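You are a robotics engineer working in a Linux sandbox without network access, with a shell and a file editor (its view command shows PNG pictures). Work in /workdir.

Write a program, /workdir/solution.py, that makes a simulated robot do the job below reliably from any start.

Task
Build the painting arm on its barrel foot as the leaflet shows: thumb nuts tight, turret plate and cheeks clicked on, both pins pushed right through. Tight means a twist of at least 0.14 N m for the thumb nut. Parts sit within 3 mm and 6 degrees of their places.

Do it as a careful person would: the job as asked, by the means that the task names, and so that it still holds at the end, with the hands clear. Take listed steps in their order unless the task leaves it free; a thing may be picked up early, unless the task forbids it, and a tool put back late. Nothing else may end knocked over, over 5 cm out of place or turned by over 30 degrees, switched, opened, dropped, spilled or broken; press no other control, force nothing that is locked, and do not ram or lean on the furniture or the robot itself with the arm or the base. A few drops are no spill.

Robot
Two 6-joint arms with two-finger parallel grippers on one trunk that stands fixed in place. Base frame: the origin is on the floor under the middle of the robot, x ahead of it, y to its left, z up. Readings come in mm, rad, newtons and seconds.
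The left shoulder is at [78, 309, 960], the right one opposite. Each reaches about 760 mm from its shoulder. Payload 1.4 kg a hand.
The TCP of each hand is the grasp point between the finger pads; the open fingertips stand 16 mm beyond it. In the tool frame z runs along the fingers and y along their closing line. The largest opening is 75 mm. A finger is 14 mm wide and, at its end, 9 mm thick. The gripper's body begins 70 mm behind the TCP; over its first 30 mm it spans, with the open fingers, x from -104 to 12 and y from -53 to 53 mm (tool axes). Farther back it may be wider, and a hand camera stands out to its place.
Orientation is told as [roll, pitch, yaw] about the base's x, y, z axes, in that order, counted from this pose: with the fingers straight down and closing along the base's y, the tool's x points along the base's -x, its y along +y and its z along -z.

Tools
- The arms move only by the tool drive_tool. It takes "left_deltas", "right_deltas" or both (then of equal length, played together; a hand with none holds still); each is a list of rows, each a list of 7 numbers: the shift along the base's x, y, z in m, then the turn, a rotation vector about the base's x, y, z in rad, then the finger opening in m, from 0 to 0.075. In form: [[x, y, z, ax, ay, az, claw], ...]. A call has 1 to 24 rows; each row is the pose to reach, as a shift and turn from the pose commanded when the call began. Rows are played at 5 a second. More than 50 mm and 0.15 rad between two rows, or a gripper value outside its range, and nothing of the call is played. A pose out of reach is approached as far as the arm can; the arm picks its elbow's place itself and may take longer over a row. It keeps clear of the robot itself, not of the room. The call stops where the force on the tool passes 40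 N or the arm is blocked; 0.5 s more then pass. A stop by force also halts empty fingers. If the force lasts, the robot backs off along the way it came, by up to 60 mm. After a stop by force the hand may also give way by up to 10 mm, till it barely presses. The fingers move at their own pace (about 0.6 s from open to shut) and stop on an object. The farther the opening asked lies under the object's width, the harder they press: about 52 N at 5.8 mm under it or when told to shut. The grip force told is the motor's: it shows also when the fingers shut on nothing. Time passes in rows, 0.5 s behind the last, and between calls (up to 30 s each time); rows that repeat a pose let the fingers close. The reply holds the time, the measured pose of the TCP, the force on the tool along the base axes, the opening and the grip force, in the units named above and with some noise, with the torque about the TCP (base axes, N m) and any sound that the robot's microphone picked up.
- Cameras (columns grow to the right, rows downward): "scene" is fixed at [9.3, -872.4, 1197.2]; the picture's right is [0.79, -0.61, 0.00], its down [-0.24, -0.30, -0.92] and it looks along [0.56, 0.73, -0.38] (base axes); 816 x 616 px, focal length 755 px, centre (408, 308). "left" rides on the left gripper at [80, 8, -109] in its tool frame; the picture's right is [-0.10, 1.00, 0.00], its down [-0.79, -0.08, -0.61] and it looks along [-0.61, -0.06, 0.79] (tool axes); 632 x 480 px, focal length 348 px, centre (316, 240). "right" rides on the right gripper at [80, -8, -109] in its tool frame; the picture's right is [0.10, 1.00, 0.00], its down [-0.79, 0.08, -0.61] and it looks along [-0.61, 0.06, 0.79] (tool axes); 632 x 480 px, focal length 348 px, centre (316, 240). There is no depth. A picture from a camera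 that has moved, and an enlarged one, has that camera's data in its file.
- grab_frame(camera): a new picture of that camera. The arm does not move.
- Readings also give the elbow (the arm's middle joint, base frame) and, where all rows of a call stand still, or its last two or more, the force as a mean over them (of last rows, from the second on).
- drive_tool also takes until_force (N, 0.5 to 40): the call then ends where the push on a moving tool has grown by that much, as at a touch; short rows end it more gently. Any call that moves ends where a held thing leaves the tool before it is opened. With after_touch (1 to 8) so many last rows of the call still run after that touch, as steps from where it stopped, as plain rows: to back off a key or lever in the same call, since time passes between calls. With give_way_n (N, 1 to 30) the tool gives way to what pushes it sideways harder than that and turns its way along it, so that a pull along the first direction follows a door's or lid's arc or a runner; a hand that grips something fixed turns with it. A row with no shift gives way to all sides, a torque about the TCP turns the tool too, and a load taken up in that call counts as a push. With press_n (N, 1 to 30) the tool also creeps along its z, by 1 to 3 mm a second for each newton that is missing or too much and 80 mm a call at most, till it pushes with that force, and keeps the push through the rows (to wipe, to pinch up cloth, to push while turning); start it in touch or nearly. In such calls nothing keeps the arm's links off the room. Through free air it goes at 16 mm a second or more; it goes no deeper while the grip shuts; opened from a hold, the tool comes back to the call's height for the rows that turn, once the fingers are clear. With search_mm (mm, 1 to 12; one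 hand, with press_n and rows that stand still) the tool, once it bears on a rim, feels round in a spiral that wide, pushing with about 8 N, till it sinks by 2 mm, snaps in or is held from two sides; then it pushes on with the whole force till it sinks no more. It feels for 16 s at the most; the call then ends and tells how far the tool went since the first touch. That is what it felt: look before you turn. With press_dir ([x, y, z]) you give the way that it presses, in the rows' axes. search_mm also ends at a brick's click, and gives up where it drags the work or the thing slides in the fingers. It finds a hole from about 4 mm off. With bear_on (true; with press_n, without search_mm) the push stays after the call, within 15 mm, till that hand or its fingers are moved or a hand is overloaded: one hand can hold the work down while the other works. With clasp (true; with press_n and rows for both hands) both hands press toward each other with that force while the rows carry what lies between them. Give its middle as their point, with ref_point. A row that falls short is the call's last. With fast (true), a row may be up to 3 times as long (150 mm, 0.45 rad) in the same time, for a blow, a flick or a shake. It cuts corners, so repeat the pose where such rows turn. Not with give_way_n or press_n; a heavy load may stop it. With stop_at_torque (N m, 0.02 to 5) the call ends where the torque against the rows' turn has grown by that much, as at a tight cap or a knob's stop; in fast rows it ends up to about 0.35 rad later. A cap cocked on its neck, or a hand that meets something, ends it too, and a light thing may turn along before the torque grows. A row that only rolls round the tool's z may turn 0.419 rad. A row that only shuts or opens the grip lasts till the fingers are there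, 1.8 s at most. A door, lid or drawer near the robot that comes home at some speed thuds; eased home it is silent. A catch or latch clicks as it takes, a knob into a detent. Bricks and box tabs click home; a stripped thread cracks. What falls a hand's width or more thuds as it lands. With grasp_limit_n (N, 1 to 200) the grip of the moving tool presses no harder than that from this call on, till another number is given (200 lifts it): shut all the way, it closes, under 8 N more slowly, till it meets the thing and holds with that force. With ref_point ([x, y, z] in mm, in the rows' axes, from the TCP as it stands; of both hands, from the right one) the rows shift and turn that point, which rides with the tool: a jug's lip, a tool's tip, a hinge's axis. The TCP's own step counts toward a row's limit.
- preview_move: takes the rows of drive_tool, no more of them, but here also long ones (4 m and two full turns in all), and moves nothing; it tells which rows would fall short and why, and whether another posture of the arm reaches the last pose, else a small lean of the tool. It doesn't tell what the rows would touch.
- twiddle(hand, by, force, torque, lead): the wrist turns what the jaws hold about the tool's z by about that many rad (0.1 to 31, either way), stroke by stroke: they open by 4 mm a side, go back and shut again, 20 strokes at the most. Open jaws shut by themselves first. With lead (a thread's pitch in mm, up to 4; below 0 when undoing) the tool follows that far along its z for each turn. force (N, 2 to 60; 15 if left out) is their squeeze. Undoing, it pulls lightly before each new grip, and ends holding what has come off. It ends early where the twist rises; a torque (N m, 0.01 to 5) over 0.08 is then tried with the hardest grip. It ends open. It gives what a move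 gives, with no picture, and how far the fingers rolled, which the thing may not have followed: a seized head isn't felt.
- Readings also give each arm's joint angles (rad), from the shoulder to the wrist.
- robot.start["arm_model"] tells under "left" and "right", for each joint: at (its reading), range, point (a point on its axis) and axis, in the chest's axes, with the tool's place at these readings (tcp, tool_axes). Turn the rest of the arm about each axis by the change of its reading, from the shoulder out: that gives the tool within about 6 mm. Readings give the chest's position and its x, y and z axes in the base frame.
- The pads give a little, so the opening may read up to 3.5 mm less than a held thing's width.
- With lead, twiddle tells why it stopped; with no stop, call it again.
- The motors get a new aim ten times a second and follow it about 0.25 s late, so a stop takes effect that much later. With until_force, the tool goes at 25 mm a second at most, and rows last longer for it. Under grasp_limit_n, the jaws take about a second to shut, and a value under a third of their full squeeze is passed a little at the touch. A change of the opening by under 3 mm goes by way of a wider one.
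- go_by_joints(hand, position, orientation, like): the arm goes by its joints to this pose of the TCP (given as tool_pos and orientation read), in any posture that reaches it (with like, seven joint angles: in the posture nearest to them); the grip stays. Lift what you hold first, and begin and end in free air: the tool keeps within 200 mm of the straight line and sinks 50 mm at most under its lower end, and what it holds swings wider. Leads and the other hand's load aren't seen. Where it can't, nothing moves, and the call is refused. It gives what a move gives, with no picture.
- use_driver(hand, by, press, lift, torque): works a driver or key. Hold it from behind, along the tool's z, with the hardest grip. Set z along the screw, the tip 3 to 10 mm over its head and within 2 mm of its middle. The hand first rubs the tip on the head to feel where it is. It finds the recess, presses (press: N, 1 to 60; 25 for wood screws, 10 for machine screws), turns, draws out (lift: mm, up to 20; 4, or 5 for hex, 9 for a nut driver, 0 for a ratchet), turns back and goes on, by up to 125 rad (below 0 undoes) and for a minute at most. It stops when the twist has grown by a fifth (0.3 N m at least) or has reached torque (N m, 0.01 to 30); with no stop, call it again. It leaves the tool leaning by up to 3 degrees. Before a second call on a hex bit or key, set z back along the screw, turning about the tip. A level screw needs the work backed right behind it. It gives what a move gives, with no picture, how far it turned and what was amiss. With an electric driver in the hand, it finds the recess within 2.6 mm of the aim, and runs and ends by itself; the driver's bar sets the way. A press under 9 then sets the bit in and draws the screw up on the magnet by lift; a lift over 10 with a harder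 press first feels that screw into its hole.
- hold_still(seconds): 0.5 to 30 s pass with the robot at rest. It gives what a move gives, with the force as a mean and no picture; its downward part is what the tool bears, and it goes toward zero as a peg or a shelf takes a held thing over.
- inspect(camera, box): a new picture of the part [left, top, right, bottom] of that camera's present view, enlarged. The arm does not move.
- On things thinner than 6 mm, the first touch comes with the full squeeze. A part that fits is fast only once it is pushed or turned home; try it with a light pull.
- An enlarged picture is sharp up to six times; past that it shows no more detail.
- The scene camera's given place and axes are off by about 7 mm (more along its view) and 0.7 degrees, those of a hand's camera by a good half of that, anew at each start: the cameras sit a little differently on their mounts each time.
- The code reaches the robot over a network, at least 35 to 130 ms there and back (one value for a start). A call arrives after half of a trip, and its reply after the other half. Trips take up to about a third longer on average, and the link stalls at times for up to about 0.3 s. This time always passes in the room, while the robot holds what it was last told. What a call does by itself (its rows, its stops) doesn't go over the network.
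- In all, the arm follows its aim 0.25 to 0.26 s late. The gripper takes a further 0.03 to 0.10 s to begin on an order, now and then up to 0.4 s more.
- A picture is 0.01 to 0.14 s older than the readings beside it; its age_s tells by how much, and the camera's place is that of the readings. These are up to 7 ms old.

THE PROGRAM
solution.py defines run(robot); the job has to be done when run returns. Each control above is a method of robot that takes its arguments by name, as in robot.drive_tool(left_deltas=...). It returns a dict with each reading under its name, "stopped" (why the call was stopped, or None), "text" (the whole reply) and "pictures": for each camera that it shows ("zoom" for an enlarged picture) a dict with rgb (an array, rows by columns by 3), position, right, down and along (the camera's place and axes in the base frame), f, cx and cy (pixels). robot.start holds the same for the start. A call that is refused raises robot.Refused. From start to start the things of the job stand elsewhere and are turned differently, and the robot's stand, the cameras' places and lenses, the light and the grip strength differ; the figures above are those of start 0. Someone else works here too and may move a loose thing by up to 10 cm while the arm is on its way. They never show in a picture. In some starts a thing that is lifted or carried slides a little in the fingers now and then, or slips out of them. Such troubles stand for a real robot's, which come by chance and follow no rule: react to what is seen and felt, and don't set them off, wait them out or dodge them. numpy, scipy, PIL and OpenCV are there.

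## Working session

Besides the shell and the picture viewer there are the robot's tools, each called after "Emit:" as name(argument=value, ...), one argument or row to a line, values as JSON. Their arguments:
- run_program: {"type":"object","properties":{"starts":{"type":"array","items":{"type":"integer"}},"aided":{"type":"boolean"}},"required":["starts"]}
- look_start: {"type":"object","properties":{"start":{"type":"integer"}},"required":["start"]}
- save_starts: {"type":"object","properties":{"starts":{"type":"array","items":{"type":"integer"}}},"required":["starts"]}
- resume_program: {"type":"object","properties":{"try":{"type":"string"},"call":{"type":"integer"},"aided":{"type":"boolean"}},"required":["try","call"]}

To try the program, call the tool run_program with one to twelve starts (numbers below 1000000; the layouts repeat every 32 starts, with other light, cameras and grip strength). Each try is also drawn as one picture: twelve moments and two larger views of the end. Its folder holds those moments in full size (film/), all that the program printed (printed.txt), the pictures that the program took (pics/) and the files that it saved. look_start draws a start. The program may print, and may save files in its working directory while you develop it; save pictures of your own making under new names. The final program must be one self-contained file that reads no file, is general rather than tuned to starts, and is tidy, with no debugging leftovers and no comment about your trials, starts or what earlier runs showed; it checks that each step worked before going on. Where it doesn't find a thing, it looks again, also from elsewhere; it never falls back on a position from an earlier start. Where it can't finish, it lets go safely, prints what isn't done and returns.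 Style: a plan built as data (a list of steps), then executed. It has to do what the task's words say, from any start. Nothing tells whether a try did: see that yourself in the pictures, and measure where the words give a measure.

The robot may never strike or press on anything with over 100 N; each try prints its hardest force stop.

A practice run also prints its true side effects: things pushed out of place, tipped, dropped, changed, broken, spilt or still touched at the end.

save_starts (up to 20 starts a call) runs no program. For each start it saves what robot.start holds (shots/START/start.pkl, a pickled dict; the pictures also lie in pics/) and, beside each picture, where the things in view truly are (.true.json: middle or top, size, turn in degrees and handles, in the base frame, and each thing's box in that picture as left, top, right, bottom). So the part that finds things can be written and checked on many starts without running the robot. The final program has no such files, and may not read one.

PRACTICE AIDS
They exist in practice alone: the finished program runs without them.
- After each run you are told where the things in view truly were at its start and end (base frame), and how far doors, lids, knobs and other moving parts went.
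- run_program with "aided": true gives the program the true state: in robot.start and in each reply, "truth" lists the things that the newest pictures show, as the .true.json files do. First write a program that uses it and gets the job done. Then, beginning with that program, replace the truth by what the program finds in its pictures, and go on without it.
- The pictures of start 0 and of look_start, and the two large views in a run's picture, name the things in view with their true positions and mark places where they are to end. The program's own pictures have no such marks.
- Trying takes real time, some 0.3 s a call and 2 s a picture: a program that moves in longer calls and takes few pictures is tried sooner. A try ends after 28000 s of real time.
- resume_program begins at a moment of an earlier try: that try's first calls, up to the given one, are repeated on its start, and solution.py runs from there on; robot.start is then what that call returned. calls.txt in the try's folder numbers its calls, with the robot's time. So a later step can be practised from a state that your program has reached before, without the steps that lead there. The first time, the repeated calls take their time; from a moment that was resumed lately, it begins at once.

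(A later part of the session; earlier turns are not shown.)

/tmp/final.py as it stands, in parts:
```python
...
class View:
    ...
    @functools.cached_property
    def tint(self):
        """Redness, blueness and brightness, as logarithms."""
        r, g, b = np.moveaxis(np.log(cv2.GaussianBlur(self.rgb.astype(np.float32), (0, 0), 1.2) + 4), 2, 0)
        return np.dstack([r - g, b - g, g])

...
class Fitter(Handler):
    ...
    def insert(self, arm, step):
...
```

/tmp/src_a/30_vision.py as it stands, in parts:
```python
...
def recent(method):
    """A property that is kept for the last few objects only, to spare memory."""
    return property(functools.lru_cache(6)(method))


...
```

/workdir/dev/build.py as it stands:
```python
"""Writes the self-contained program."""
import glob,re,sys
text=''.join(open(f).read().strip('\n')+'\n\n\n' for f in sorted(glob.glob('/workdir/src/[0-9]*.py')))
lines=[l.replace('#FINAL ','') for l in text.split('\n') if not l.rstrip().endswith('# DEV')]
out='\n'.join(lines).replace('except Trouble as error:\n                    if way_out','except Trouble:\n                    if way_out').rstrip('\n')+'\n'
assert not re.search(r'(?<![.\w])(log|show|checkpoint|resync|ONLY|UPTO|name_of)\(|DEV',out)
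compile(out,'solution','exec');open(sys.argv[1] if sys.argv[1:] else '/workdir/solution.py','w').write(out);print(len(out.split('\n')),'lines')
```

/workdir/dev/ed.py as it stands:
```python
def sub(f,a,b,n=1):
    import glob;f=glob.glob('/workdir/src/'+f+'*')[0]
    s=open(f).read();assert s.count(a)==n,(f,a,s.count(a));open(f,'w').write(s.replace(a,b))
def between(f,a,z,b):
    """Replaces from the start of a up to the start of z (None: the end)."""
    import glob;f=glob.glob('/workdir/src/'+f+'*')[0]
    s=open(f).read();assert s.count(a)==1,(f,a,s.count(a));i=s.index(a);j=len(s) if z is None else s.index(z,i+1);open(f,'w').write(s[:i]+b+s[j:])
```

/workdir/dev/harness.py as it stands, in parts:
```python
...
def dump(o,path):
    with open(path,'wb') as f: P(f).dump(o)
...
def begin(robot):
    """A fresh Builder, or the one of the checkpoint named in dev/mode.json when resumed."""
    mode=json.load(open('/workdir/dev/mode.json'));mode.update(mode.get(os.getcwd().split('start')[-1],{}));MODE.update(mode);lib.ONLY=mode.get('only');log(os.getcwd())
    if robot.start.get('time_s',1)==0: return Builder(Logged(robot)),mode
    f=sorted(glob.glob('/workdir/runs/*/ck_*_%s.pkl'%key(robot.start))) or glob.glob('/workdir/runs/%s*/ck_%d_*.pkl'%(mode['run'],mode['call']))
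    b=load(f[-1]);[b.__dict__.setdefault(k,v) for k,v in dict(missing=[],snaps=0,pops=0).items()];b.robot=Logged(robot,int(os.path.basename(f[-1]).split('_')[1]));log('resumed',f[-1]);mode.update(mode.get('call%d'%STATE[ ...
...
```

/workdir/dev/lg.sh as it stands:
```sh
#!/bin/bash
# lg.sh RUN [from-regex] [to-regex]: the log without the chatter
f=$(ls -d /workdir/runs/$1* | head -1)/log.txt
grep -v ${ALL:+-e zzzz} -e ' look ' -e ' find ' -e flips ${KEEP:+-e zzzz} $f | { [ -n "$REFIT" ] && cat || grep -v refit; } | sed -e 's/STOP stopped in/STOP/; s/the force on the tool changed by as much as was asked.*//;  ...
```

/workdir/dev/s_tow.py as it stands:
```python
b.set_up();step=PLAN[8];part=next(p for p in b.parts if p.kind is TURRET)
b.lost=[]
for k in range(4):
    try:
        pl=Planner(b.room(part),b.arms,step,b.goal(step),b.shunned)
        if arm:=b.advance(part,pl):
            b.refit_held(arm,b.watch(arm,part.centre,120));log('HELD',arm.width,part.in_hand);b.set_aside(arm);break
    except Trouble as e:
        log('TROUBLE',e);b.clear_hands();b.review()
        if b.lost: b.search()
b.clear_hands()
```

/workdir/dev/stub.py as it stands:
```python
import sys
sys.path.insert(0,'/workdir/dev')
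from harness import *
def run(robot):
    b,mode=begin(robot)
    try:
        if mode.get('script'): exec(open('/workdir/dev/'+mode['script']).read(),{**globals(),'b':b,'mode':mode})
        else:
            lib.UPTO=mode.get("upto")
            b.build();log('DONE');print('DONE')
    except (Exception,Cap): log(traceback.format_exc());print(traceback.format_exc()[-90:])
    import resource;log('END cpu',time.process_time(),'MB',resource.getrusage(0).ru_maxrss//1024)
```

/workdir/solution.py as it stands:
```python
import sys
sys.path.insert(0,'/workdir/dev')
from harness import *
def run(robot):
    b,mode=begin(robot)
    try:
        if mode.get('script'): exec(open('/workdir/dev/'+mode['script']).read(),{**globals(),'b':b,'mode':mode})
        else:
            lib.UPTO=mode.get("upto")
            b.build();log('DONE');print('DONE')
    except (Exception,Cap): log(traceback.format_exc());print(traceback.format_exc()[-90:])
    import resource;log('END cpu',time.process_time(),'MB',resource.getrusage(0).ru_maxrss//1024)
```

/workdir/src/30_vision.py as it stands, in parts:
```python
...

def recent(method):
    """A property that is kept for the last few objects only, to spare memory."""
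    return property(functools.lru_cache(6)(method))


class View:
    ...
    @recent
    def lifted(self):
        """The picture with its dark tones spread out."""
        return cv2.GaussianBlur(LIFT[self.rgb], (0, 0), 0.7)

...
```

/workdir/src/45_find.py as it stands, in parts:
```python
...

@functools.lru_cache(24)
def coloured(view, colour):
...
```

```bash
cd /workdir; echo '{"cap":330,"script":"s_tow.py"}' > dev/mode.json; cmp solution.py dev/stub.py
```

```text
(no output)
```

Emit:
run_program(
  starts=[0,3,6,12],
)

```text
start 0: the program ran to its end; ended at 177 s after 132 calls; force stops 0; side effects: none; picture: runs/028_start0/film.png
truly, at the start (base frame, mm): base servo middle [427.0, 241.0, 770.0], turned 77.0 degrees; battery middle [584.0, 188.0, 776.0], turned -156.0 degrees; spacer middle [397.0, -137.0, 758.0], turned 137.0 degrees; spacer middle [430.0, 109.0, 758.0], turned 130.0 degrees; bridge plate middle [525.0, 20.0, 762.0], turned -90.0 degrees; bearing ring middle [530.0, 100.0, 763.0], turned -90.0 degrees; upper link middle [640.0, -425.0, 809.0], turned -90.0 degrees; forearm middle [497.0, -511.0, 748.0], turned -162.0 degrees; shoulder pin middle [446.0, -235.0, 767.0], turned -90.0 degrees; elbow pin middle [440.0, -295.0, 767.0], turned -90.0 degrees; wrist block middle [735.0, -59.0, 751.0], turned 162.0 degrees; wrist servo middle [528.0, -402.0, 767.0], turned 132.0 degrees; pink wrist brush middle [480.0, -415.0, 799.0], turned -90.0 degrees; thumb nut middle [462.0, 160.0, 758.0], turned 57.0 degrees; thumb nut middle [504.0, 210.0, 758.0], turned -131.0 degrees; turret plate middle [630.0, 82.0, 765.0], turned -90.0 degrees
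truly, at the end (base frame, mm): base servo middle [427.0, 241.0, 770.0], turned 77.0 degrees; battery middle [584.0, 188.0, 776.0], turned -156.0 degrees; spacer middle [397.0, -137.0, 758.0], turned 136.0 degrees; spacer middle [430.0, 109.0, 758.0], turned 130.0 degrees; bridge plate middle [525.0, 20.0, 762.0], turned -90.0 degrees; bearing ring middle [530.0, 100.0, 763.0], turned -90.0 degrees; upper link middle [640.0, -425.0, 809.0], turned -90.0 degrees; forearm middle [497.0, -511.0, 748.0], turned -162.0 degrees; shoulder pin middle [446.0, -235.0, 767.0], turned -90.0 degrees; elbow pin middle [440.0, -295.0, 767.0], turned -90.0 degrees; wrist block middle [735.0, -59.0, 751.0], turned 162.0 degrees; wrist servo middle [528.0, -402.0, 767.0], turned 132.0 degrees; pink wrist brush middle [480.0, -415.0, 799.0], turned -90.0 degrees; thumb nut middle [462.0, 160.0, 758.0], turned 57.0 degrees; turret plate middle [425.0, 50.0, 791.0], turned -125.0 degrees; shoulder cheek middle [555.0, 175.0, 780.0], turned -90.0 degrees

start 3: the program ran to its end; ended at 182 s after 130 calls; force stops 0; side effects: none; picture: runs/028_start3/film.png
truly, at the start (base frame, mm): base servo middle [387.0, 117.0, 782.0], turned -16.0 degrees; battery middle [713.0, 54.0, 748.0], turned 127.0 degrees; spacer middle [439.0, 184.0, 758.0], turned -78.0 degrees; bridge plate middle [525.0, 170.0, 762.0], turned -90.0 degrees; bearing ring middle [530.0, 250.0, 763.0], turned -90.0 degrees; upper link middle [640.0, -275.0, 809.0], turned -90.0 degrees; forearm middle [697.0, -197.0, 760.0], turned 175.0 degrees; shoulder pin middle [446.0, -85.0, 767.0], turned -90.0 degrees; elbow pin middle [440.0, -145.0, 767.0], turned -90.0 degrees; wrist block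 middle [711.0, -317.0, 757.0], turned -37.0 degrees; wrist servo middle [491.0, -217.0, 767.0], turned 32.0 degrees; thumb nut middle [480.0, 285.0, 758.0], turned -90.0 degrees; thumb nut middle [489.0, 378.0, 750.0], turned -180.0 degrees; turret plate middle [630.0, 232.0, 765.0], turned -90.0 degrees; shoulder cheek middle [555.0, 325.0, 780.0], turned -90.0 degrees; shoulder cheek middle [630.0, 325.0, 780.0], turned -90.0 degrees
truly, at the end (base frame, mm): base servo middle [389.0, 113.0, 782.0], turned -6.0 degrees; battery middle [713.0, 54.0, 748.0], turned 127.0 degrees; spacer middle [439.0, 184.0, 758.0], turned -78.0 degrees; bridge plate middle [525.0, 170.0, 762.0], turned -90.0 degrees; bearing ring middle [530.0, 250.0, 763.0], turned -90.0 degrees; upper link middle [640.0, -275.0, 809.0], turned -90.0 degrees; forearm middle [697.0, -197.0, 760.0], turned 175.0 degrees; shoulder pin middle [446.0, -85.0, 767.0], turned -90.0 degrees; elbow pin middle [440.0, -145.0, 767.0], turned -90.0 degrees; wrist block middle [711.0, -317.0, 757.0], turned -37.0 degrees; wrist servo middle [491.0, -217.0, 767.0], turned 32.0 degrees; pink wrist brush middle [480.0, -265.0, 799.0], turned -90.0 degrees; thumb nut middle [480.0, 285.0, 758.0], turned -90.0 degrees; thumb nut middle [489.0, 378.0, 750.0], turned -180.0 degrees; turret plate middle [429.0, 245.0, 757.0], turned 0.0 degrees; shoulder cheek middle [555.0, 325.0, 780.0], turned -90.0 degrees

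start 6: the program ran to its end; ended at 190 s after 140 calls; force stops 0; side effects: none; picture: runs/028_start6/film.png
truly, at the start (base frame, mm): base servo middle [485.0, 348.0, 770.0], turned -41.0 degrees; battery middle [439.0, -93.0, 776.0], turned -124.0 degrees; spacer middle [446.0, 38.0, 758.0], turned 67.0 degrees; spacer middle [692.0, 318.0, 746.0], turned -7.0 degrees; bridge plate middle [525.0, 120.0, 762.0], turned -90.0 degrees; bearing ring middle [530.0, 200.0, 763.0], turned -90.0 degrees; upper link middle [640.0, -325.0, 809.0], turned -90.0 degrees; forearm middle [700.0, -153.0, 753.0], turned 105.0 degrees; shoulder pin middle [446.0, -135.0, 767.0], turned -90.0 degrees; elbow pin middle [440.0, -195.0, 767.0], turned -90.0 degrees; wrist block middle [354.0, -15.0, 756.0], turned 79.0 degrees; wrist servo middle [519.0, -278.0, 767.0], turned -95.0 degrees; pink wrist brush middle [480.0, -315.0, 799.0], turned -90.0 degrees; thumb nut middle [480.0, 235.0, 758.0], turned -90.0 degrees; thumb nut middle [480.0, 285.0, 758.0], turned -90.0 degrees; turret plate middle [630.0, 182.0, 765.0], turned -90.0 degrees
truly, at the end (base frame, mm): base servo middle [485.0, 348.0, 770.0], turned -41.0 degrees; battery middle [439.0, -93.0, 776.0], turned -124.0 degrees; spacer middle [446.0, 38.0, 758.0], turned 67.0 degrees; spacer middle [692.0, 318.0, 746.0], turned -7.0 degrees; bridge plate middle [525.0, 120.0, 762.0], turned -90.0 degrees; bearing ring middle [530.0, 200.0, 763.0], turned -90.0 degrees; upper link middle [640.0, -325.0, 809.0], turned -90.0 degrees; forearm middle [700.0, -153.0, 753.0], turned 105.0 degrees; shoulder pin middle [446.0, -135.0, 767.0], turned -90.0 degrees; elbow pin middle [440.0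, -195.0, 767.0], turned -90.0 degrees; wrist block middle [354.0, -15.0, 756.0], turned 79.0 degrees; wrist servo middle [519.0, -278.0, 767.0], turned -95.0 degrees; pink wrist brush middle [480.0, -315.0, 799.0], turned -90.0 degrees; thumb nut middle [480.0, 235.0, 758.0], turned -90.0 degrees; thumb nut middle [480.0, 285.0, 758.0], turned -90.0 degrees; turret plate middle [434.0, 182.0, 757.0], turned -120.0 degrees

start 12: the program ran to its end; ended at 181 s after 144 calls; force stops 0; side effects: none; picture: runs/028_start12/film.png
truly, at the start (base frame, mm): base servo middle [700.0, 108.0, 770.0], turned -98.0 degrees; battery middle [444.0, 333.0, 764.0], turned 61.0 degrees; spacer middle [487.0, 123.0, 758.0], turned 9.0 degrees; spacer middle [455.0, 289.0, 746.0], turned 123.0 degrees; bridge plate middle [525.0, 70.0, 762.0], turned -90.0 degrees; bearing ring middle [530.0, 150.0, 763.0], turned -90.0 degrees; upper link middle [640.0, -375.0, 809.0], turned -90.0 degrees; forearm middle [410.0, -78.0, 771.0], turned -56.0 degrees; shoulder pin middle [446.0, -185.0, 767.0], turned -90.0 degrees; elbow pin middle [440.0, -245.0, 767.0], turned -90.0 degrees; wrist block middle [504.0, -297.0, 763.0], turned 27.0 degrees; wrist servo middle [352.0, -259.0, 746.0], turned 109.0 degrees; pink wrist brush middle [480.0, -365.0, 799.0], turned -90.0 degrees; thumb nut middle [480.0, 185.0, 758.0], turned -90.0 degrees; thumb nut middle [481.0, 221.0, 758.0], turned -113.0 degrees; turret plate middle [630.0, 132.0, 765.0], turned -90.0 degrees
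truly, at the end (base frame, mm): base servo middle [700.0, 108.0, 770.0], turned -98.0 degrees; battery middle [444.0, 333.0, 764.0], turned 61.0 degrees; spacer middle [487.0, 123.0, 758.0], turned 9.0 degrees; spacer middle [455.0, 289.0, 746.0], turned 123.0 degrees; bridge plate middle [525.0, 70.0, 762.0], turned -90.0 degrees; bearing ring middle [530.0, 150.0, 763.0], turned -90.0 degrees; upper link middle [640.0, -375.0, 809.0], turned -90.0 degrees; forearm middle [410.0, -78.0, 771.0], turned -56.0 degrees; shoulder pin middle [446.0, -185.0, 767.0], turned -90.0 degrees; elbow pin middle [440.0, -245.0, 767.0], turned -90.0 degrees; wrist block middle [504.0, -297.0, 763.0], turned 27.0 degrees; wrist servo middle [352.0, -259.0, 746.0], turned 109.0 degrees; pink wrist brush middle [480.0, -365.0, 799.0], turned -90.0 degrees; thumb nut middle [480.0, 185.0, 758.0], turned -90.0 degrees; thumb nut middle [481.0, 221.0, 758.0], turned -113.0 degrees; turret plate middle [429.0, 146.0, 791.0], turned -124.0 degrees
```

```bash
cd /workdir; for s in 0 3 6 12; do echo == $s; W=130 dev/lg.sh 028_start$s 'plan' | grep -v 'at grasp'; done
```

```text
== 0
55 plan tow left 2.90 57 64.48 None [68.6 194.0 21.4|86.7 107.1 -38.6]
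65 closed 57 56.10 [-0.6 0.9 -0.2|-0.0 0.1 0.1] [-2.9 0.8 0.8]
68 lifted 56.10 [-1.8 0.1 -1.1|-7.8 0.3 -9.0]
82 put down [0.2 -0.6 -0.0|-0.2 -0.2 0.2] [-0.2 0.1 0.5]
87 plan fit left 1.80 57 57 None [-131.1 21.8 57.5|-161.4 -42.3 -43.0]
99 closed 57 56.10 [-1.6 0.6 -0.9|-0.1 0.2 -0.2] [-1.7 2.5 1.1]
104 lifted 56.10 [0.9 0.1 0.3|0.2 -0.5 -0.2]
109 HELD 56.10 [-4.2 -0.3 27.3|-90.5 -91.8 51.1]
122 put down [0.7 0.4 0.2|0.3 -0.2 -0.1] [-0.3 0.3 0.7]
132 END cpu 66.78 MB 288
== 3
51 plan tow left 3.25 57 67.00 None [67.8 192.0 22.9|80.4 123.8 -26.1]
62 closed 57 64.10 [-1.9 1.1 -0.6|0.1 0.2 0.3] [-3.9 -0.2 0.3]
67 lifted 64.10 [0.2 0.0 -0.5|-1.3 -0.0 -0.4]
80 put down [0.0 -0.8 1.0|-0.2 0.0 -0.3] [-0.7 0.0 1.1]
87 plan fit left 2.80 57 57 None [-128.7 -44.2 19.7|103.0 105.0 -37.6]
98 closed 57 55.50 [-0.6 0.3 -1.3|0.2 -0.0 0.2] [-0.5 0.7 1.5]
103 lifted 55.50 [0.6 0.0 1.5|0.1 0.3 -0.5]
108 HELD 55.50 [-8.1 -0.1 34.4|-104.3 -103.4 37.7]
123 put down [-0.1 1.3 0.3|0.0 -0.1 0.2] [-3.0 1.0 6.5]
130 END cpu 81.97 MB 290
== 6
55 plan tow left 3.50 57 67.00 None [67.7 189.9 19.4|78.9 121.5 -27.9]
65 closed 57 63.70 [-0.3 0.2 -1.4|-0.1 0.0 0.2] [-4.5 0.5 0.2]
70 lifted 63.70 [-0.0 -0.8 1.3|-0.6 -0.2 -0.5]
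85 put down [-0.0 -0.5 0.9|-0.1 0.1 -0.1] [-0.4 0.2 1.0]
92 plan fit right 2.34 57 57 None [-126.0 188.8 26.0|-97.9 97.6 45.8]
105 closed 57 55.50 [0.5 -1.3 0.0|-0.2 0.1 -0.3] [-0.7 -1.2 0.5]
110 lifted 55.50 [-1.4 0.7 -0.9|0.3 0.5 -0.2]
115 HELD 55.50 [24.9 0.0 7.8|96.8 -98.5 -45.7]
130 put down [-0.7 -0.5 -0.2|0.1 -0.2 0.4] [-1.6 -1.1 1.2]
140 END cpu 47.72 MB 282
== 12
61 plan tow left 2.72 57 64.48 None [68.6 191.1 18.7|86.7 107.1 -38.6]
71 closed 57 56.50 [-0.9 -0.2 0.2|0.2 0.1 0.1] [0.8 0.1 0.6]
76 lifted 56.50 [-1.7 -1.1 -1.8|-9.1 0.2 -7.3]
91 put down [0.2 0.2 0.1|0.0 -0.4 -0.0] [-1.8 1.6 2.1]
98 plan fit left 1.79 57 57 None [-134.7 195.5 56.8|-132.6 -76.3 -48.2]
109 closed 57 56.10 [-0.3 -0.3 -0.9|-0.2 -0.0 -0.2] [-0.6 0.7 0.6]
114 lifted 56.10 [0.9 -0.1 0.7|-0.2 -0.0 -0.0]
119 HELD 56.10 [-6.5 -0.1 25.8|-97.8 -97.4 45.6]
134 put down [0.4 -0.3 -1.2|-0.6 0.1 0.3] [0.2 -0.6 2.9]
144 END cpu 50.32 MB 279
```

```bash
cd /workdir; cat > /tmp/e6.py <<'E'
import sys;sys.path.insert(0,'/workdir/dev')
from ed import *
sub('30','''def recent(method):
    """A property that is kept for the last few objects only, to spare memory."""
    return property(functools.lru_cache(6)(method))
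''','''def recent(count):
    """Makes a property that is kept for the last few objects only, to spare memory."""
    return lambda method: property(functools.lru_cache(count)(method))
''')
sub('30','@recent\n    def lifted','@recent(4)\n    def lifted')
sub('30','@recent\n    def tint','@recent(1)\n    def tint')
sub('30','@recent\n    def mat','@recent(2)\n    def mat')
sub('45','@functools.lru_cache(24)','@functools.lru_cache(12)')
E
python /tmp/e6.py; time python dev/t_mem.py; python dev/build.py /tmp/final.py; python - <<'E'
import json,time
json.dump({"cap":2600,"until":time.time()+110*60},open('/workdir/dev/mode.json','w'))
E
cp -r src dev/src_029
```

```text
libs (77, 77) 10645
lib (100, 106)
find_mat (103, 106) (164, 218)
eyelets (203, 218) (231, 231)
blobs (203, 218) (231, 231)
outlined (218, 231) (246, 246)
set up (199, 246)
2858 lines
real	0m57.517s
user	1m35.498s
sys	0m0.922s
```

Emit:
run_program(
  starts=[128,129,130,131,133,134,135,136,137,139,141,143],
)

```text
start 128: the program ran to its end; ended at 2936 s after 2272 calls; force stops 0; side effects: none; picture: runs/029_start128/film.png
truly, at the start (base frame, mm): base servo middle [427.0, 241.0, 770.0], turned 77.0 degrees; battery middle [584.0, 188.0, 776.0], turned -156.0 degrees; spacer middle [397.0, -137.0, 758.0], turned 137.0 degrees; spacer middle [430.0, 109.0, 758.0], turned 130.0 degrees; bridge plate middle [525.0, 20.0, 762.0], turned -90.0 degrees; bearing ring middle [530.0, 100.0, 763.0], turned -90.0 degrees; upper link middle [640.0, -425.0, 809.0], turned -90.0 degrees; forearm middle [497.0, -511.0, 748.0], turned -162.0 degrees; shoulder pin middle [446.0, -235.0, 767.0], turned -90.0 degrees; elbow pin middle [440.0, -295.0, 767.0], turned -90.0 degrees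; wrist block middle [735.0, -59.0, 751.0], turned 162.0 degrees; wrist servo middle [528.0, -402.0, 767.0], turned 132.0 degrees; pink wrist brush middle [480.0, -415.0, 799.0], turned -90.0 degrees; thumb nut middle [462.0, 160.0, 758.0], turned 57.0 degrees; thumb nut middle [504.0, 210.0, 758.0], turned -131.0 degrees; turret plate middle [630.0, 82.0, 765.0], turned -90.0 degrees
truly, at the end (base frame, mm): base servo middle [561.0, -95.0, 800.0], turned -89.0 degrees; battery middle [561.0, -138.0, 788.0], turned 90.0 degrees; spacer middle [603.0, -105.0, 804.0], turned 139.0 degrees; spacer middle [519.0, -104.0, 804.0], turned -47.0 degrees; bridge plate middle [561.0, -104.0, 812.0], turned -90.0 degrees; bearing ring middle [561.0, -105.0, 818.0], turned -120.0 degrees; upper link middle [561.0, -81.0, 882.0], turned -89.0 degrees; forearm middle [561.0, -101.0, 927.0], turned -89.0 degrees; shoulder pin middle [558.0, -81.0, 864.0], turned -90.0 degrees; elbow pin middle [559.0, -82.0, 926.0], turned -89.0 degrees; wrist block middle [562.0, -166.0, 934.0], turned -88.0 degrees; wrist servo middle [561.0, -150.0, 949.0], turned -88.0 degrees; pink wrist brush middle [562.0, -185.0, 921.0], turned -99.0 degrees; thumb nut middle [603.0, -105.0, 821.0], turned 23.0 degrees; thumb nut middle [519.0, -105.0, 821.0], turned 169.0 degrees; turret plate middle [561.0, -98.0, 826.0], turned -90.0 degrees
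DONE

start 129: the program ran to its end; ended at 2152 s after 1695 calls; force stops 0; side effects: none; picture: runs/029_start129/film.png
truly, at the start (base frame, mm): base servo middle [286.0, 227.0, 782.0], turned 26.0 degrees; battery middle [339.0, 6.0, 776.0], turned 22.0 degrees; spacer middle [612.0, 184.0, 746.0], turned 121.0 degrees; spacer middle [258.0, 64.0, 746.0], turned -40.0 degrees; bridge plate middle [425.0, 170.0, 762.0], turned -90.0 degrees; bearing ring middle [430.0, 250.0, 763.0], turned -90.0 degrees; upper link middle [540.0, -275.0, 809.0], turned -90.0 degrees; forearm middle [609.0, -69.0, 754.0], turned 154.0 degrees; shoulder pin middle [346.0, -85.0, 767.0], turned -90.0 degrees; elbow pin middle [340.0, -145.0, 767.0], turned -90.0 degrees; wrist block middle [618.0, 105.0, 751.0], turned -133.0 degrees; wrist servo middle [381.0, -183.0, 767.0], turned -42.0 degrees; pink wrist brush middle [380.0, -265.0, 799.0], turned -90.0 degrees; thumb nut middle [365.0, 250.0, 758.0], turned 142.0 degrees; thumb nut middle [426.0, 427.0, 746.0], turned 127.0 degrees; turret plate middle [530.0, 232.0, 765.0], turned -90.0 degrees
truly, at the end (base frame, mm): base servo middle [461.0, 55.0, 800.0], turned -89.0 degrees; battery middle [461.0, 12.0, 788.0], turned -90.0 degrees; spacer middle [503.0, 45.0, 804.0], turned 120.0 degrees; spacer middle [419.0, 46.0, 804.0], turned -103.0 degrees; bridge plate middle [461.0, 46.0, 812.0], turned -90.0 degrees; upper link middle [460.0, 68.0, 882.0], turned -89.0 degrees; forearm middle [461.0, 49.0, 927.0], turned -88.0 degrees; shoulder pin middle [458.0, 69.0, 864.0], turned -89.0 degrees; elbow pin middle [458.0, 67.0, 926.0], turned -89.0 degrees; wrist block middle [463.0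, -16.0, 934.0], turned -87.0 degrees; wrist servo middle [462.0, -1.0, 949.0], turned -87.0 degrees; pink wrist brush middle [465.0, -35.0, 921.0], turned -90.0 degrees; thumb nut middle [419.0, 45.0, 821.0], turned 110.0 degrees; thumb nut middle [503.0, 45.0, 821.0], turned 99.0 degrees; turret plate middle [461.0, 52.0, 826.0], turned -89.0 degrees; shoulder cheek middle [475.0, 70.0, 849.0], turned -88.0 degrees
DONE

start 130: the program ran to its end; ended at 2077 s after 1578 calls; force stops 0; side effects: none; picture: runs/029_start130/film.png
truly, at the start (base frame, mm): base servo middle [266.0, 68.0, 770.0], turned 90.0 degrees; battery middle [319.0, 263.0, 776.0], turned 131.0 degrees; spacer middle [263.0, -84.0, 746.0], turned -24.0 degrees; spacer middle [552.0, 27.0, 758.0], turned -170.0 degrees; bridge plate middle [425.0, 70.0, 762.0], turned -90.0 degrees; bearing ring middle [430.0, 150.0, 763.0], turned -90.0 degrees; upper link middle [540.0, -375.0, 809.0], turned -90.0 degrees; forearm middle [621.0, -53.0, 764.0], turned 37.0 degrees; shoulder pin middle [346.0, -185.0, 767.0], turned -90.0 degrees; elbow pin middle [340.0, -245.0, 767.0], turned -90.0 degrees; wrist block middle [599.0, -176.0, 759.0], turned 39.0 degrees; wrist servo middle [345.0, -441.0, 755.0], turned 87.0 degrees; pink wrist brush middle [380.0, -365.0, 799.0], turned -90.0 degrees; thumb nut middle [380.0, 185.0, 758.0], turned -90.0 degrees; thumb nut middle [408.0, 313.0, 746.0], turned 102.0 degrees; turret plate middle [530.0, 132.0, 765.0], turned -90.0 degrees
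truly, at the end (base frame, mm): base servo middle [460.0, -44.0, 800.0], turned -90.0 degrees; battery middle [460.0, -88.0, 788.0], turned 90.0 degrees; spacer middle [502.0, -54.0, 804.0], turned -117.0 degrees; spacer middle [418.0, -54.0, 804.0], turned -170.0 degrees; bridge plate middle [460.0, -54.0, 812.0], turned -90.0 degrees; upper link middle [460.0, -31.0, 882.0], turned -90.0 degrees; forearm middle [460.0, -50.0, 927.0], turned -90.0 degrees; shoulder pin middle [458.0, -30.0, 864.0], turned -90.0 degrees; elbow pin middle [458.0, -32.0, 926.0], turned -90.0 degrees; wrist block middle [459.0, -116.0, 934.0], turned -90.0 degrees; wrist servo middle [459.0, -100.0, 949.0], turned -90.0 degrees; pink wrist brush middle [460.0, -134.0, 921.0], turned -111.0 degrees; thumb nut middle [502.0, -54.0, 821.0], turned -110.0 degrees; thumb nut middle [418.0, -54.0, 821.0], turned 76.0 degrees; turret plate middle [460.0, -48.0, 826.0], turned -90.0 degrees; shoulder cheek middle [475.0, -30.0, 849.0], turned -90.0 degrees
DONE

start 131: the program ran to its end; ended at 2685 s after 1577 calls; force stops 0; side effects: pa bridge is still touched; pa nut1 is still touched; picture: runs/029_start131/film.png
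truly, at the start (base frame, mm): base servo middle [387.0, 117.0, 782.0], turned -16.0 degrees; battery middle [713.0, 54.0, 748.0], turned 127.0 degrees; spacer middle [382.0, 51.0, 758.0], turned -101.0 degrees; spacer middle [439.0, 184.0, 758.0], turned -78.0 degrees; bridge plate middle [525.0, 170.0, 762.0], turned -90.0 degrees; bearing ring middle [530.0, 250.0, 763.0], turned -90.0 degrees; upper link middle [640.0, -275.0, 809.0], turned -90.0 degrees; forearm middle [697.0, -197.0, 760.0], turned 175.0 degrees; shoulder pin middle [446.0, -85.0, 767.0], turned -90.0 degrees; elbow pin middle [440.0, -145.0, 767.0], turned -90.0 degrees; wrist block middle [711.0, -317.0, 757.0], turned -37.0 degrees; wrist servo middle [491.0, -217.0, 767.0], turned 32.0 degrees; pink wrist brush middle [480.0, -265.0, 799.0], turned -90.0 degrees; thumb nut middle [480.0, 285.0, 758.0], turned -90.0 degrees; thumb nut middle [489.0, 378.0, 750.0], turned -180.0 degrees; turret plate middle [630.0, 232.0, 765.0], turned -90.0 degrees
truly, at the end (base frame, mm): base servo middle [560.0, 55.0, 800.0], turned -91.0 degrees; battery middle [560.0, 11.0, 788.0], turned -90.0 degrees; spacer middle [518.0, 44.0, 804.0], turned -109.0 degrees; spacer middle [602.0, 44.0, 804.0], turned -79.0 degrees; bridge plate middle [561.0, 45.0, 812.0], turned -89.0 degrees; bearing ring middle [531.0, 249.0, 763.0], turned -90.0 degrees; upper link middle [640.0, -276.0, 809.0], turned -90.0 degrees; forearm middle [697.0, -197.0, 760.0], turned 176.0 degrees; shoulder pin middle [447.0, -86.0, 767.0], turned -90.0 degrees; elbow pin middle [441.0, -146.0, 767.0], turned -90.0 degrees; wrist block middle [705.0, -330.0, 751.0], turned -36.0 degrees; wrist servo middle [491.0, -218.0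, 767.0], turned 32.0 degrees; pink wrist brush middle [480.0, -266.0, 799.0], turned -90.0 degrees; thumb nut middle [602.0, 44.0, 821.0], turned -111.0 degrees; thumb nut middle [518.0, 45.0, 822.0], turned -177.0 degrees; turret plate middle [620.0, 250.0, 765.0], turned -90.0 degrees
                                              ^^^^^^^^^^^^^^^^^^^^^
harness.Cap: call cap

start 133: the program ran to its end; ended at 2339 s after 1761 calls; force stops 0; side effects: none; picture: runs/029_start133/film.png
truly, at the start (base frame, mm): base servo middle [426.0, 196.0, 782.0], turned -83.0 degrees; battery middle [290.0, 36.0, 776.0], turned -36.0 degrees; spacer middle [350.0, 2.0, 758.0], turned -108.0 degrees; spacer middle [577.0, 179.0, 758.0], turned 141.0 degrees; bridge plate middle [425.0, 20.0, 762.0], turned -90.0 degrees; bearing ring middle [430.0, 100.0, 763.0], turned -90.0 degrees; upper link middle [540.0, -425.0, 809.0], turned -90.0 degrees; forearm middle [577.0, -346.0, 763.0], turned -155.0 degrees; shoulder pin middle [346.0, -235.0, 767.0], turned -90.0 degrees; elbow pin middle [340.0, -295.0, 767.0], turned -90.0 degrees; wrist block middle [603.0, -50.0, 756.0], turned 76.0 degrees; wrist servo middle [571.0, -209.0, 767.0], turned 144.0 degrees; pink wrist brush middle [380.0, -415.0, 799.0], turned -90.0 degrees; thumb nut middle [366.0, 113.0, 758.0], turned -70.0 degrees; thumb nut middle [442.0, 279.0, 746.0], turned -15.0 degrees; turret plate middle [530.0, 82.0, 765.0], turned -90.0 degrees
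truly, at the end (base frame, mm): base servo middle [460.0, -94.0, 800.0], turned -90.0 degrees; battery middle [460.0, -138.0, 788.0], turned -90.0 degrees; spacer middle [503.0, -104.0, 804.0], turned 146.0 degrees; spacer middle [419.0, -105.0, 804.0], turned 132.0 degrees; bridge plate middle [460.0, -104.0, 812.0], turned -90.0 degrees; bearing ring middle [460.0, -104.0, 818.0], turned -88.0 degrees; upper link middle [460.0, -81.0, 882.0], turned -90.0 degrees; forearm middle [460.0, -100.0, 927.0], turned -90.0 degrees; shoulder pin middle [458.0, -80.0, 864.0], turned -90.0 degrees; elbow pin middle [458.0, -82.0, 926.0], turned -90.0 degrees; wrist block middle [460.0, -166.0, 934.0], turned -90.0 degrees; wrist servo middle [461.0, -150.0, 949.0], turned -90.0 degrees; pink wrist brush middle [460.0, -184.0, 921.0], turned -87.0 degrees; thumb nut middle [418.0, -105.0, 821.0], turned -91.0 degrees; thumb nut middle [502.0, -105.0, 821.0], turned -36.0 degrees; turret plate middle [460.0, -98.0, 826.0], turned -90.0 degrees
DONE

start 134: the program ran to its end; ended at 3021 s after 2151 calls; force stops 0; side effects: pa upper is still touched; picture: runs/029_start134/film.png
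truly, at the start (base frame, mm): base servo middle [485.0, 348.0, 770.0], turned -41.0 degrees; battery middle [439.0, -93.0, 776.0], turned -124.0 degrees; spacer middle [446.0, 38.0, 758.0], turned 67.0 degrees; spacer middle [692.0, 318.0, 746.0], turned -7.0 degrees; bridge plate middle [525.0, 120.0, 762.0], turned -90.0 degrees; bearing ring middle [530.0, 200.0, 763.0], turned -90.0 degrees; upper link middle [640.0, -325.0, 809.0], turned -90.0 degrees; forearm middle [700.0, -153.0, 753.0], turned 105.0 degrees; shoulder pin middle [446.0, -135.0, 767.0], turned -90.0 degrees; elbow pin middle [440.0, -195.0, 767.0], turned -90.0 degrees; wrist block middle [354.0, -15.0, 756.0], turned 79.0 degrees; wrist servo middle [519.0, -278.0, 767.0], turned -95.0 degrees; pink wrist brush middle [480.0, -315.0, 799.0], turned -90.0 degrees; thumb nut middle [480.0, 235.0, 758.0], turned -90.0 degrees; thumb nut middle [480.0, 285.0, 758.0], turned -90.0 degrees; turret plate middle [630.0, 182.0, 765.0], turned -90.0 degrees
truly, at the end (base frame, mm): base servo middle [562.0, 5.0, 800.0], turned -90.0 degrees; battery middle [563.0, -38.0, 788.0], turned -90.0 degrees; spacer middle [604.0, -4.0, 804.0], turned 87.0 degrees; spacer middle [520.0, -4.0, 804.0], turned 5.0 degrees; bridge plate middle [562.0, -4.0, 812.0], turned -90.0 degrees; bearing ring middle [563.0, -5.0, 818.0], turned -91.0 degrees; upper link middle [563.0, 23.0, 888.0], turned -90.0 degrees; forearm middle [701.0, -154.0, 753.0], turned 104.0 degrees; shoulder pin middle [449.0, -135.0, 767.0], turned -90.0 degrees; elbow pin middle [443.0, -195.0, 767.0], turned -90.0 degrees; wrist block middle [354.0, -15.0, 756.0], turned 79.0 degrees; wrist servo middle [521.0, -278.0, 767.0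], turned -95.0 degrees; pink wrist brush middle [482.0, -315.0, 799.0], turned -90.0 degrees; thumb nut middle [604.0, -5.0, 821.0], turned -116.0 degrees; thumb nut middle [520.0, -5.0, 821.0], turned -119.0 degrees; turret plate middle [562.0, 2.0, 826.0], turned -91.0 degrees
                                              ^^^^^^^^^^^^^^^^^^^^^
harness.Cap: call cap

start 135: the program ran to its end; ended at 3327 s after 2597 calls; force stops 0; side effects: pa micro is still touched; pa wrist does not stay where it was left; picture: runs/029_start135/film.png
truly, at the start (base frame, mm): base servo middle [542.0, 291.0, 770.0], turned 140.0 degrees; battery middle [481.0, -147.0, 776.0], turned 19.0 degrees; spacer middle [423.0, 239.0, 758.0], turned 48.0 degrees; spacer middle [336.0, 305.0, 746.0], turned -112.0 degrees; bridge plate middle [475.0, 70.0, 762.0], turned -90.0 degrees; bearing ring middle [480.0, 150.0, 763.0], turned -90.0 degrees; upper link middle [590.0, -375.0, 809.0], turned -90.0 degrees; forearm middle [676.0, -239.0, 759.0], turned -100.0 degrees; shoulder pin middle [396.0, -185.0, 767.0], turned -90.0 degrees; elbow pin middle [390.0, -245.0, 767.0], turned -90.0 degrees; wrist block middle [611.0, -147.0, 763.0], turned -2.0 degrees; wrist servo middle [366.0, -67.0, 767.0], turned -107.0 degrees; pink wrist brush middle [430.0, -365.0, 799.0], turned -90.0 degrees; thumb nut middle [430.0, 185.0, 758.0], turned -90.0 degrees; thumb nut middle [437.0, 277.0, 746.0], turned -151.0 degrees; turret plate middle [580.0, 132.0, 765.0], turned -90.0 degrees
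truly, at the end (base frame, mm): base servo middle [511.0, -44.0, 800.0], turned -90.0 degrees; battery middle [511.0, -88.0, 788.0], turned -90.0 degrees; spacer middle [469.0, -54.0, 804.0], turned 53.0 degrees; spacer middle [553.0, -54.0, 804.0], turned -109.0 degrees; bridge plate middle [511.0, -54.0, 812.0], turned -90.0 degrees; upper link middle [512.0, -30.0, 882.0], turned -89.0 degrees; forearm middle [512.0, -49.0, 927.0], turned -89.0 degrees; shoulder pin middle [509.0, -30.0, 863.0], turned -90.0 degrees; elbow pin middle [510.0, -30.0, 925.0], turned -89.0 degrees; wrist block middle [514.0, -116.0, 933.0], turned 91.0 degrees; wrist servo middle [513.0, -99.0, 960.0], turned -90.0 degrees; pink wrist brush middle [431.0, -365.0, 799.0], turned -90.0 degrees; thumb nut middle [553.0, -54.0, 821.0], turned -120.0 degrees; thumb nut middle [469.0, -54.0, 821.0], turned 60.0 degrees; turret plate middle [511.0, -47.0, 826.0], turned -90.0 degrees; shoulder cheek middle [526.0, -30.0, 849.0], turned -90.0 degrees
                                              ^^^^^^^^^^^^^^^^^^^^^
harness.Cap: call cap

start 136: the program ran to its end; ended at 2289 s after 1710 calls; force stops 0; side effects: none; picture: runs/029_start136/film.png
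truly, at the start (base frame, mm): base servo middle [366.0, 283.0, 782.0], turned -114.0 degrees; battery middle [341.0, 345.0, 776.0], turned 179.0 degrees; spacer middle [392.0, -21.0, 758.0], turned 170.0 degrees; spacer middle [354.0, 198.0, 758.0], turned -59.0 degrees; bridge plate middle [475.0, 170.0, 762.0], turned -90.0 degrees; bearing ring middle [480.0, 250.0, 763.0], turned -90.0 degrees; upper link middle [590.0, -275.0, 809.0], turned -90.0 degrees; forearm middle [350.0, -235.0, 771.0], turned 123.0 degrees; shoulder pin middle [396.0, -85.0, 767.0], turned -90.0 degrees; elbow pin middle [390.0, -145.0, 767.0], turned -90.0 degrees; wrist block middle [635.0, 112.0, 762.0], turned 48.0 degrees; wrist servo middle [343.0, -48.0, 767.0], turned -132.0 degrees; pink wrist brush middle [430.0, -265.0, 799.0], turned -90.0 degrees; thumb nut middle [425.0, 245.0, 758.0], turned -84.0 degrees; thumb nut middle [429.0, 364.0, 758.0], turned -132.0 degrees; turret plate middle [580.0, 232.0, 765.0], turned -90.0 degrees
truly, at the end (base frame, mm): base servo middle [511.0, 56.0, 800.0], turned -90.0 degrees; battery middle [511.0, 12.0, 788.0], turned 90.0 degrees; spacer middle [469.0, 45.0, 804.0], turned 107.0 degrees; spacer middle [553.0, 45.0, 804.0], turned -54.0 degrees; bridge plate middle [511.0, 45.0, 812.0], turned -90.0 degrees; bearing ring middle [512.0, 46.0, 818.0], turned -90.0 degrees; upper link middle [453.0, 143.0, 773.0], turned 75.0 degrees; forearm middle [351.0, -235.0, 771.0], turned 123.0 degrees; shoulder pin middle [470.0, 138.0, 780.0], turned 98.0 degrees; elbow pin middle [391.0, -145.0, 767.0], turned -90.0 degrees; wrist block middle [638.0, 112.0, 761.0], turned 48.0 degrees; wrist servo middle [344.0, -48.0, 767.0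], turned -132.0 degrees; pink wrist brush middle [431.0, -265.0, 799.0], turned -90.0 degrees; thumb nut middle [553.0, 45.0, 821.0], turned -101.0 degrees; thumb nut middle [469.0, 45.0, 821.0], turned -53.0 degrees; turret plate middle [511.0, 146.0, 782.0], turned 76.0 degrees
itted[step.name], step, force)
              ~~~~~~~~~~~^^^^^^^^^^^
KeyError: 'far cheek'

start 137: the program ran to its end; ended at 1908 s after 1520 calls; force stops 0; side effects: none; picture: runs/029_start137/film.png
truly, at the start (base frame, mm): base servo middle [436.0, 380.0, 770.0], turned -74.0 degrees; battery middle [254.0, 344.0, 764.0], turned -140.0 degrees; spacer middle [575.0, 133.0, 746.0], turned 74.0 degrees; spacer middle [308.0, 330.0, 746.0], turned 112.0 degrees; bridge plate middle [375.0, 120.0, 762.0], turned -90.0 degrees; bearing ring middle [380.0, 200.0, 763.0], turned -90.0 degrees; upper link middle [490.0, -325.0, 809.0], turned -90.0 degrees; forearm middle [563.0, -54.0, 759.0], turned -99.0 degrees; shoulder pin middle [296.0, -135.0, 767.0], turned -90.0 degrees; elbow pin middle [290.0, -195.0, 767.0], turned -90.0 degrees; wrist block middle [265.0, -375.0, 760.0], turned -38.0 degrees; wrist servo middle [482.0, -416.0, 755.0], turned 39.0 degrees; pink wrist brush middle [330.0, -315.0, 799.0], turned -90.0 degrees; thumb nut middle [306.0, 250.0, 758.0], turned -164.0 degrees; thumb nut middle [324.0, 370.0, 746.0], turned -39.0 degrees; turret plate middle [480.0, 182.0, 765.0], turned -90.0 degrees
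truly, at the end (base frame, mm): base servo middle [410.0, 6.0, 800.0], turned -90.0 degrees; battery middle [410.0, -38.0, 788.0], turned 90.0 degrees; spacer middle [368.0, -4.0, 804.0], turned 76.0 degrees; spacer middle [453.0, -5.0, 804.0], turned 108.0 degrees; bridge plate middle [410.0, -4.0, 812.0], turned -90.0 degrees; bearing ring middle [410.0, -5.0, 818.0], turned -88.0 degrees; upper link middle [410.0, 19.0, 882.0], turned -90.0 degrees; forearm middle [411.0, 0.0, 927.0], turned -90.0 degrees; shoulder pin middle [408.0, 19.0, 864.0], turned -90.0 degrees; elbow pin middle [409.0, 18.0, 926.0], turned -90.0 degrees; wrist block middle [411.0, -66.0, 934.0], turned -90.0 degrees; wrist servo middle [411.0, -50.0, 949.0], turned -90.0 degrees; pink wrist brush middle [411.0, -85.0, 921.0], turned -93.0 degrees; thumb nut middle [452.0, -5.0, 821.0], turned 175.0 degrees; thumb nut middle [368.0, -5.0, 821.0], turned -63.0 degrees; turret plate middle [410.0, 2.0, 826.0], turned -90.0 degrees
DONE

start 139: the program ran to its end; ended at 2253 s after 1652 calls; force stops 0; side effects: none; picture: runs/029_start139/film.png
truly, at the start (base frame, mm): base servo middle [208.0, -290.0, 770.0], turned -90.0 degrees; battery middle [258.0, -109.0, 776.0], turned -62.0 degrees; spacer middle [320.0, -35.0, 758.0], turned -104.0 degrees; spacer middle [580.0, 158.0, 746.0], turned 7.0 degrees; bridge plate middle [375.0, 20.0, 762.0], turned -90.0 degrees; bearing ring middle [380.0, 100.0, 763.0], turned -90.0 degrees; upper link middle [490.0, -425.0, 809.0], turned -90.0 degrees; forearm middle [485.0, -333.0, 771.0], turned -138.0 degrees; shoulder pin middle [296.0, -235.0, 767.0], turned -90.0 degrees; elbow pin middle [290.0,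 -295.0, 767.0], turned -90.0 degrees; wrist block middle [579.0, -219.0, 751.0], turned 30.0 degrees; wrist servo middle [293.0, -430.0, 767.0], turned 10.0 degrees; pink wrist brush middle [330.0, -415.0, 799.0], turned -90.0 degrees; thumb nut middle [357.0, 153.0, 758.0], turned -70.0 degrees; thumb nut middle [350.0, 206.0, 758.0], turned 61.0 degrees; turret plate middle [480.0, 82.0, 765.0], turned -90.0 degrees
truly, at the end (base frame, mm): base servo middle [410.0, -94.0, 800.0], turned -90.0 degrees; spacer middle [452.0, -105.0, 804.0], turned 83.0 degrees; spacer middle [368.0, -104.0, 804.0], turned -38.0 degrees; bridge plate middle [410.0, -104.0, 812.0], turned -90.0 degrees; upper link middle [410.0, -81.0, 882.0], turned -90.0 degrees; forearm middle [410.0, -100.0, 927.0], turned -90.0 degrees; shoulder pin middle [407.0, -80.0, 864.0], turned -90.0 degrees; elbow pin middle [408.0, -82.0, 926.0], turned -90.0 degrees; wrist block middle [410.0, -166.0, 934.0], turned -89.0 degrees; wrist servo middle [410.0, -150.0, 949.0], turned -89.0 degrees; pink wrist brush middle [410.0, -184.0, 921.0], turned 47.0 degrees; thumb nut middle [452.0, -105.0, 821.0], turned -91.0 degrees; thumb nut middle [368.0, -104.0, 821.0], turned 19.0 degrees; turret plate middle [410.0, -98.0, 826.0], turned -90.0 degrees; shoulder cheek middle [395.0, -80.0, 849.0], turned -89.0 degrees; shoulder cheek middle [425.0, -80.0, 849.0], turned -89.0 degrees
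e Impasse(f"{step.name}: {trouble}")
lib.Impasse: brush: there is no free way for the arm

start 141: the program ran to its end; ended at 2447 s after 1904 calls; force stops 0; side effects: none; picture: runs/029_start141/film.png
truly, at the start (base frame, mm): base servo middle [307.0, 57.0, 782.0], turned -167.0 degrees; battery middle [334.0, -26.0, 776.0], turned -179.0 degrees; spacer middle [331.0, 179.0, 758.0], turned -153.0 degrees; spacer middle [527.0, 337.0, 746.0], turned -4.0 degrees; bridge plate middle [425.0, 120.0, 762.0], turned -90.0 degrees; bearing ring middle [430.0, 200.0, 763.0], turned -90.0 degrees; upper link middle [540.0, -325.0, 809.0], turned -90.0 degrees; forearm middle [627.0, -240.0, 764.0], turned 26.0 degrees; shoulder pin middle [346.0, -135.0, 767.0], turned -90.0 degrees; elbow pin middle [340.0, -195.0, 767.0], turned -90.0 degrees; wrist block middle [590.0, -32.0, 760.0], turned -174.0 degrees; wrist servo middle [504.0, -343.0, 767.0], turned -172.0 degrees; pink wrist brush middle [380.0, -315.0, 799.0], turned -90.0 degrees; thumb nut middle [377.0, 198.0, 758.0], turned -151.0 degrees; thumb nut middle [360.0, 385.0, 746.0], turned -69.0 degrees; turret plate middle [530.0, 182.0, 765.0], turned -90.0 degrees
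truly, at the end (base frame, mm): base servo middle [460.0, 6.0, 800.0], turned -89.0 degrees; battery middle [461.0, -38.0, 788.0], turned 90.0 degrees; spacer middle [503.0, -4.0, 804.0], turned -158.0 degrees; spacer middle [419.0, -5.0, 804.0], turned 164.0 degrees; bridge plate middle [461.0, -4.0, 812.0], turned -90.0 degrees; bearing ring middle [461.0, -4.0, 818.0], turned -91.0 degrees; upper link middle [460.0, 19.0, 882.0], turned -89.0 degrees; forearm middle [461.0, 0.0, 927.0], turned -89.0 degrees; shoulder pin middle [458.0, 20.0, 864.0], turned -89.0 degrees; elbow pin middle [458.0, 18.0, 926.0], turned -89.0 degrees; wrist block middle [462.0, -66.0, 934.0], turned -88.0 degrees; wrist servo middle [461.0, -50.0, 949.0], turned -88.0 degrees; pink wrist brush middle [463.0, -84.0, 921.0], turned 173.0 degrees; thumb nut middle [418.0, -5.0, 821.0], turned -175.0 degrees; thumb nut middle [502.0, -4.0, 821.0], turned -104.0 degrees; turret plate middle [460.0, 2.0, 826.0], turned -89.0 degrees
DONE

start 143: the program ran to its end; ended at 2363 s after 1687 calls; force stops 0; side effects: none; picture: runs/029_start143/film.png
truly, at the start (base frame, mm): base servo middle [285.0, 159.0, 782.0], turned 2.0 degrees; battery middle [572.0, 360.0, 776.0], turned 105.0 degrees; spacer middle [509.0, 446.0, 746.0], turned -159.0 degrees; spacer middle [529.0, 401.0, 746.0], turned -59.0 degrees; bridge plate middle [425.0, 170.0, 762.0], turned -90.0 degrees; bearing ring middle [430.0, 250.0, 763.0], turned -90.0 degrees; upper link middle [540.0, -275.0, 809.0], turned -90.0 degrees; forearm middle [433.0, -207.0, 771.0], turned 162.0 degrees; shoulder pin middle [346.0, -85.0, 767.0], turned -90.0 degrees; elbow pin middle [340.0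, -145.0, 767.0], turned -90.0 degrees; wrist block middle [601.0, 142.0, 756.0], turned 97.0 degrees; wrist servo middle [266.0, -76.0, 755.0], turned -141.0 degrees; pink wrist brush middle [380.0, -265.0, 799.0], turned -90.0 degrees; thumb nut middle [364.0, 299.0, 758.0], turned 170.0 degrees; thumb nut middle [391.0, 359.0, 758.0], turned 63.0 degrees; turret plate middle [530.0, 232.0, 765.0], turned -90.0 degrees
truly, at the end (base frame, mm): base servo middle [461.0, 55.0, 800.0], turned -90.0 degrees; battery middle [461.0, 11.0, 788.0], turned 90.0 degrees; spacer middle [503.0, 45.0, 804.0], turned -157.0 degrees; spacer middle [419.0, 45.0, 804.0], turned 108.0 degrees; bridge plate middle [461.0, 45.0, 812.0], turned -91.0 degrees; bearing ring middle [461.0, 45.0, 818.0], turned -80.0 degrees; upper link middle [461.0, 68.0, 882.0], turned -91.0 degrees; forearm middle [461.0, 49.0, 927.0], turned -91.0 degrees; shoulder pin middle [459.0, 69.0, 864.0], turned -91.0 degrees; elbow pin middle [459.0, 67.0, 926.0], turned -91.0 degrees; wrist block middle [459.0, -17.0, 934.0], turned -92.0 degrees; wrist servo middle [460.0, -1.0, 949.0], turned -92.0 degrees; pink wrist brush middle [459.0, -35.0, 921.0], turned -92.0 degrees; thumb nut middle [503.0, 45.0, 821.0], turned 141.0 degrees; thumb nut middle [419.0, 45.0, 821.0], turned 41.0 degrees; turret plate middle [461.0, 51.0, 826.0], turned -91.0 degrees
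DONE
```

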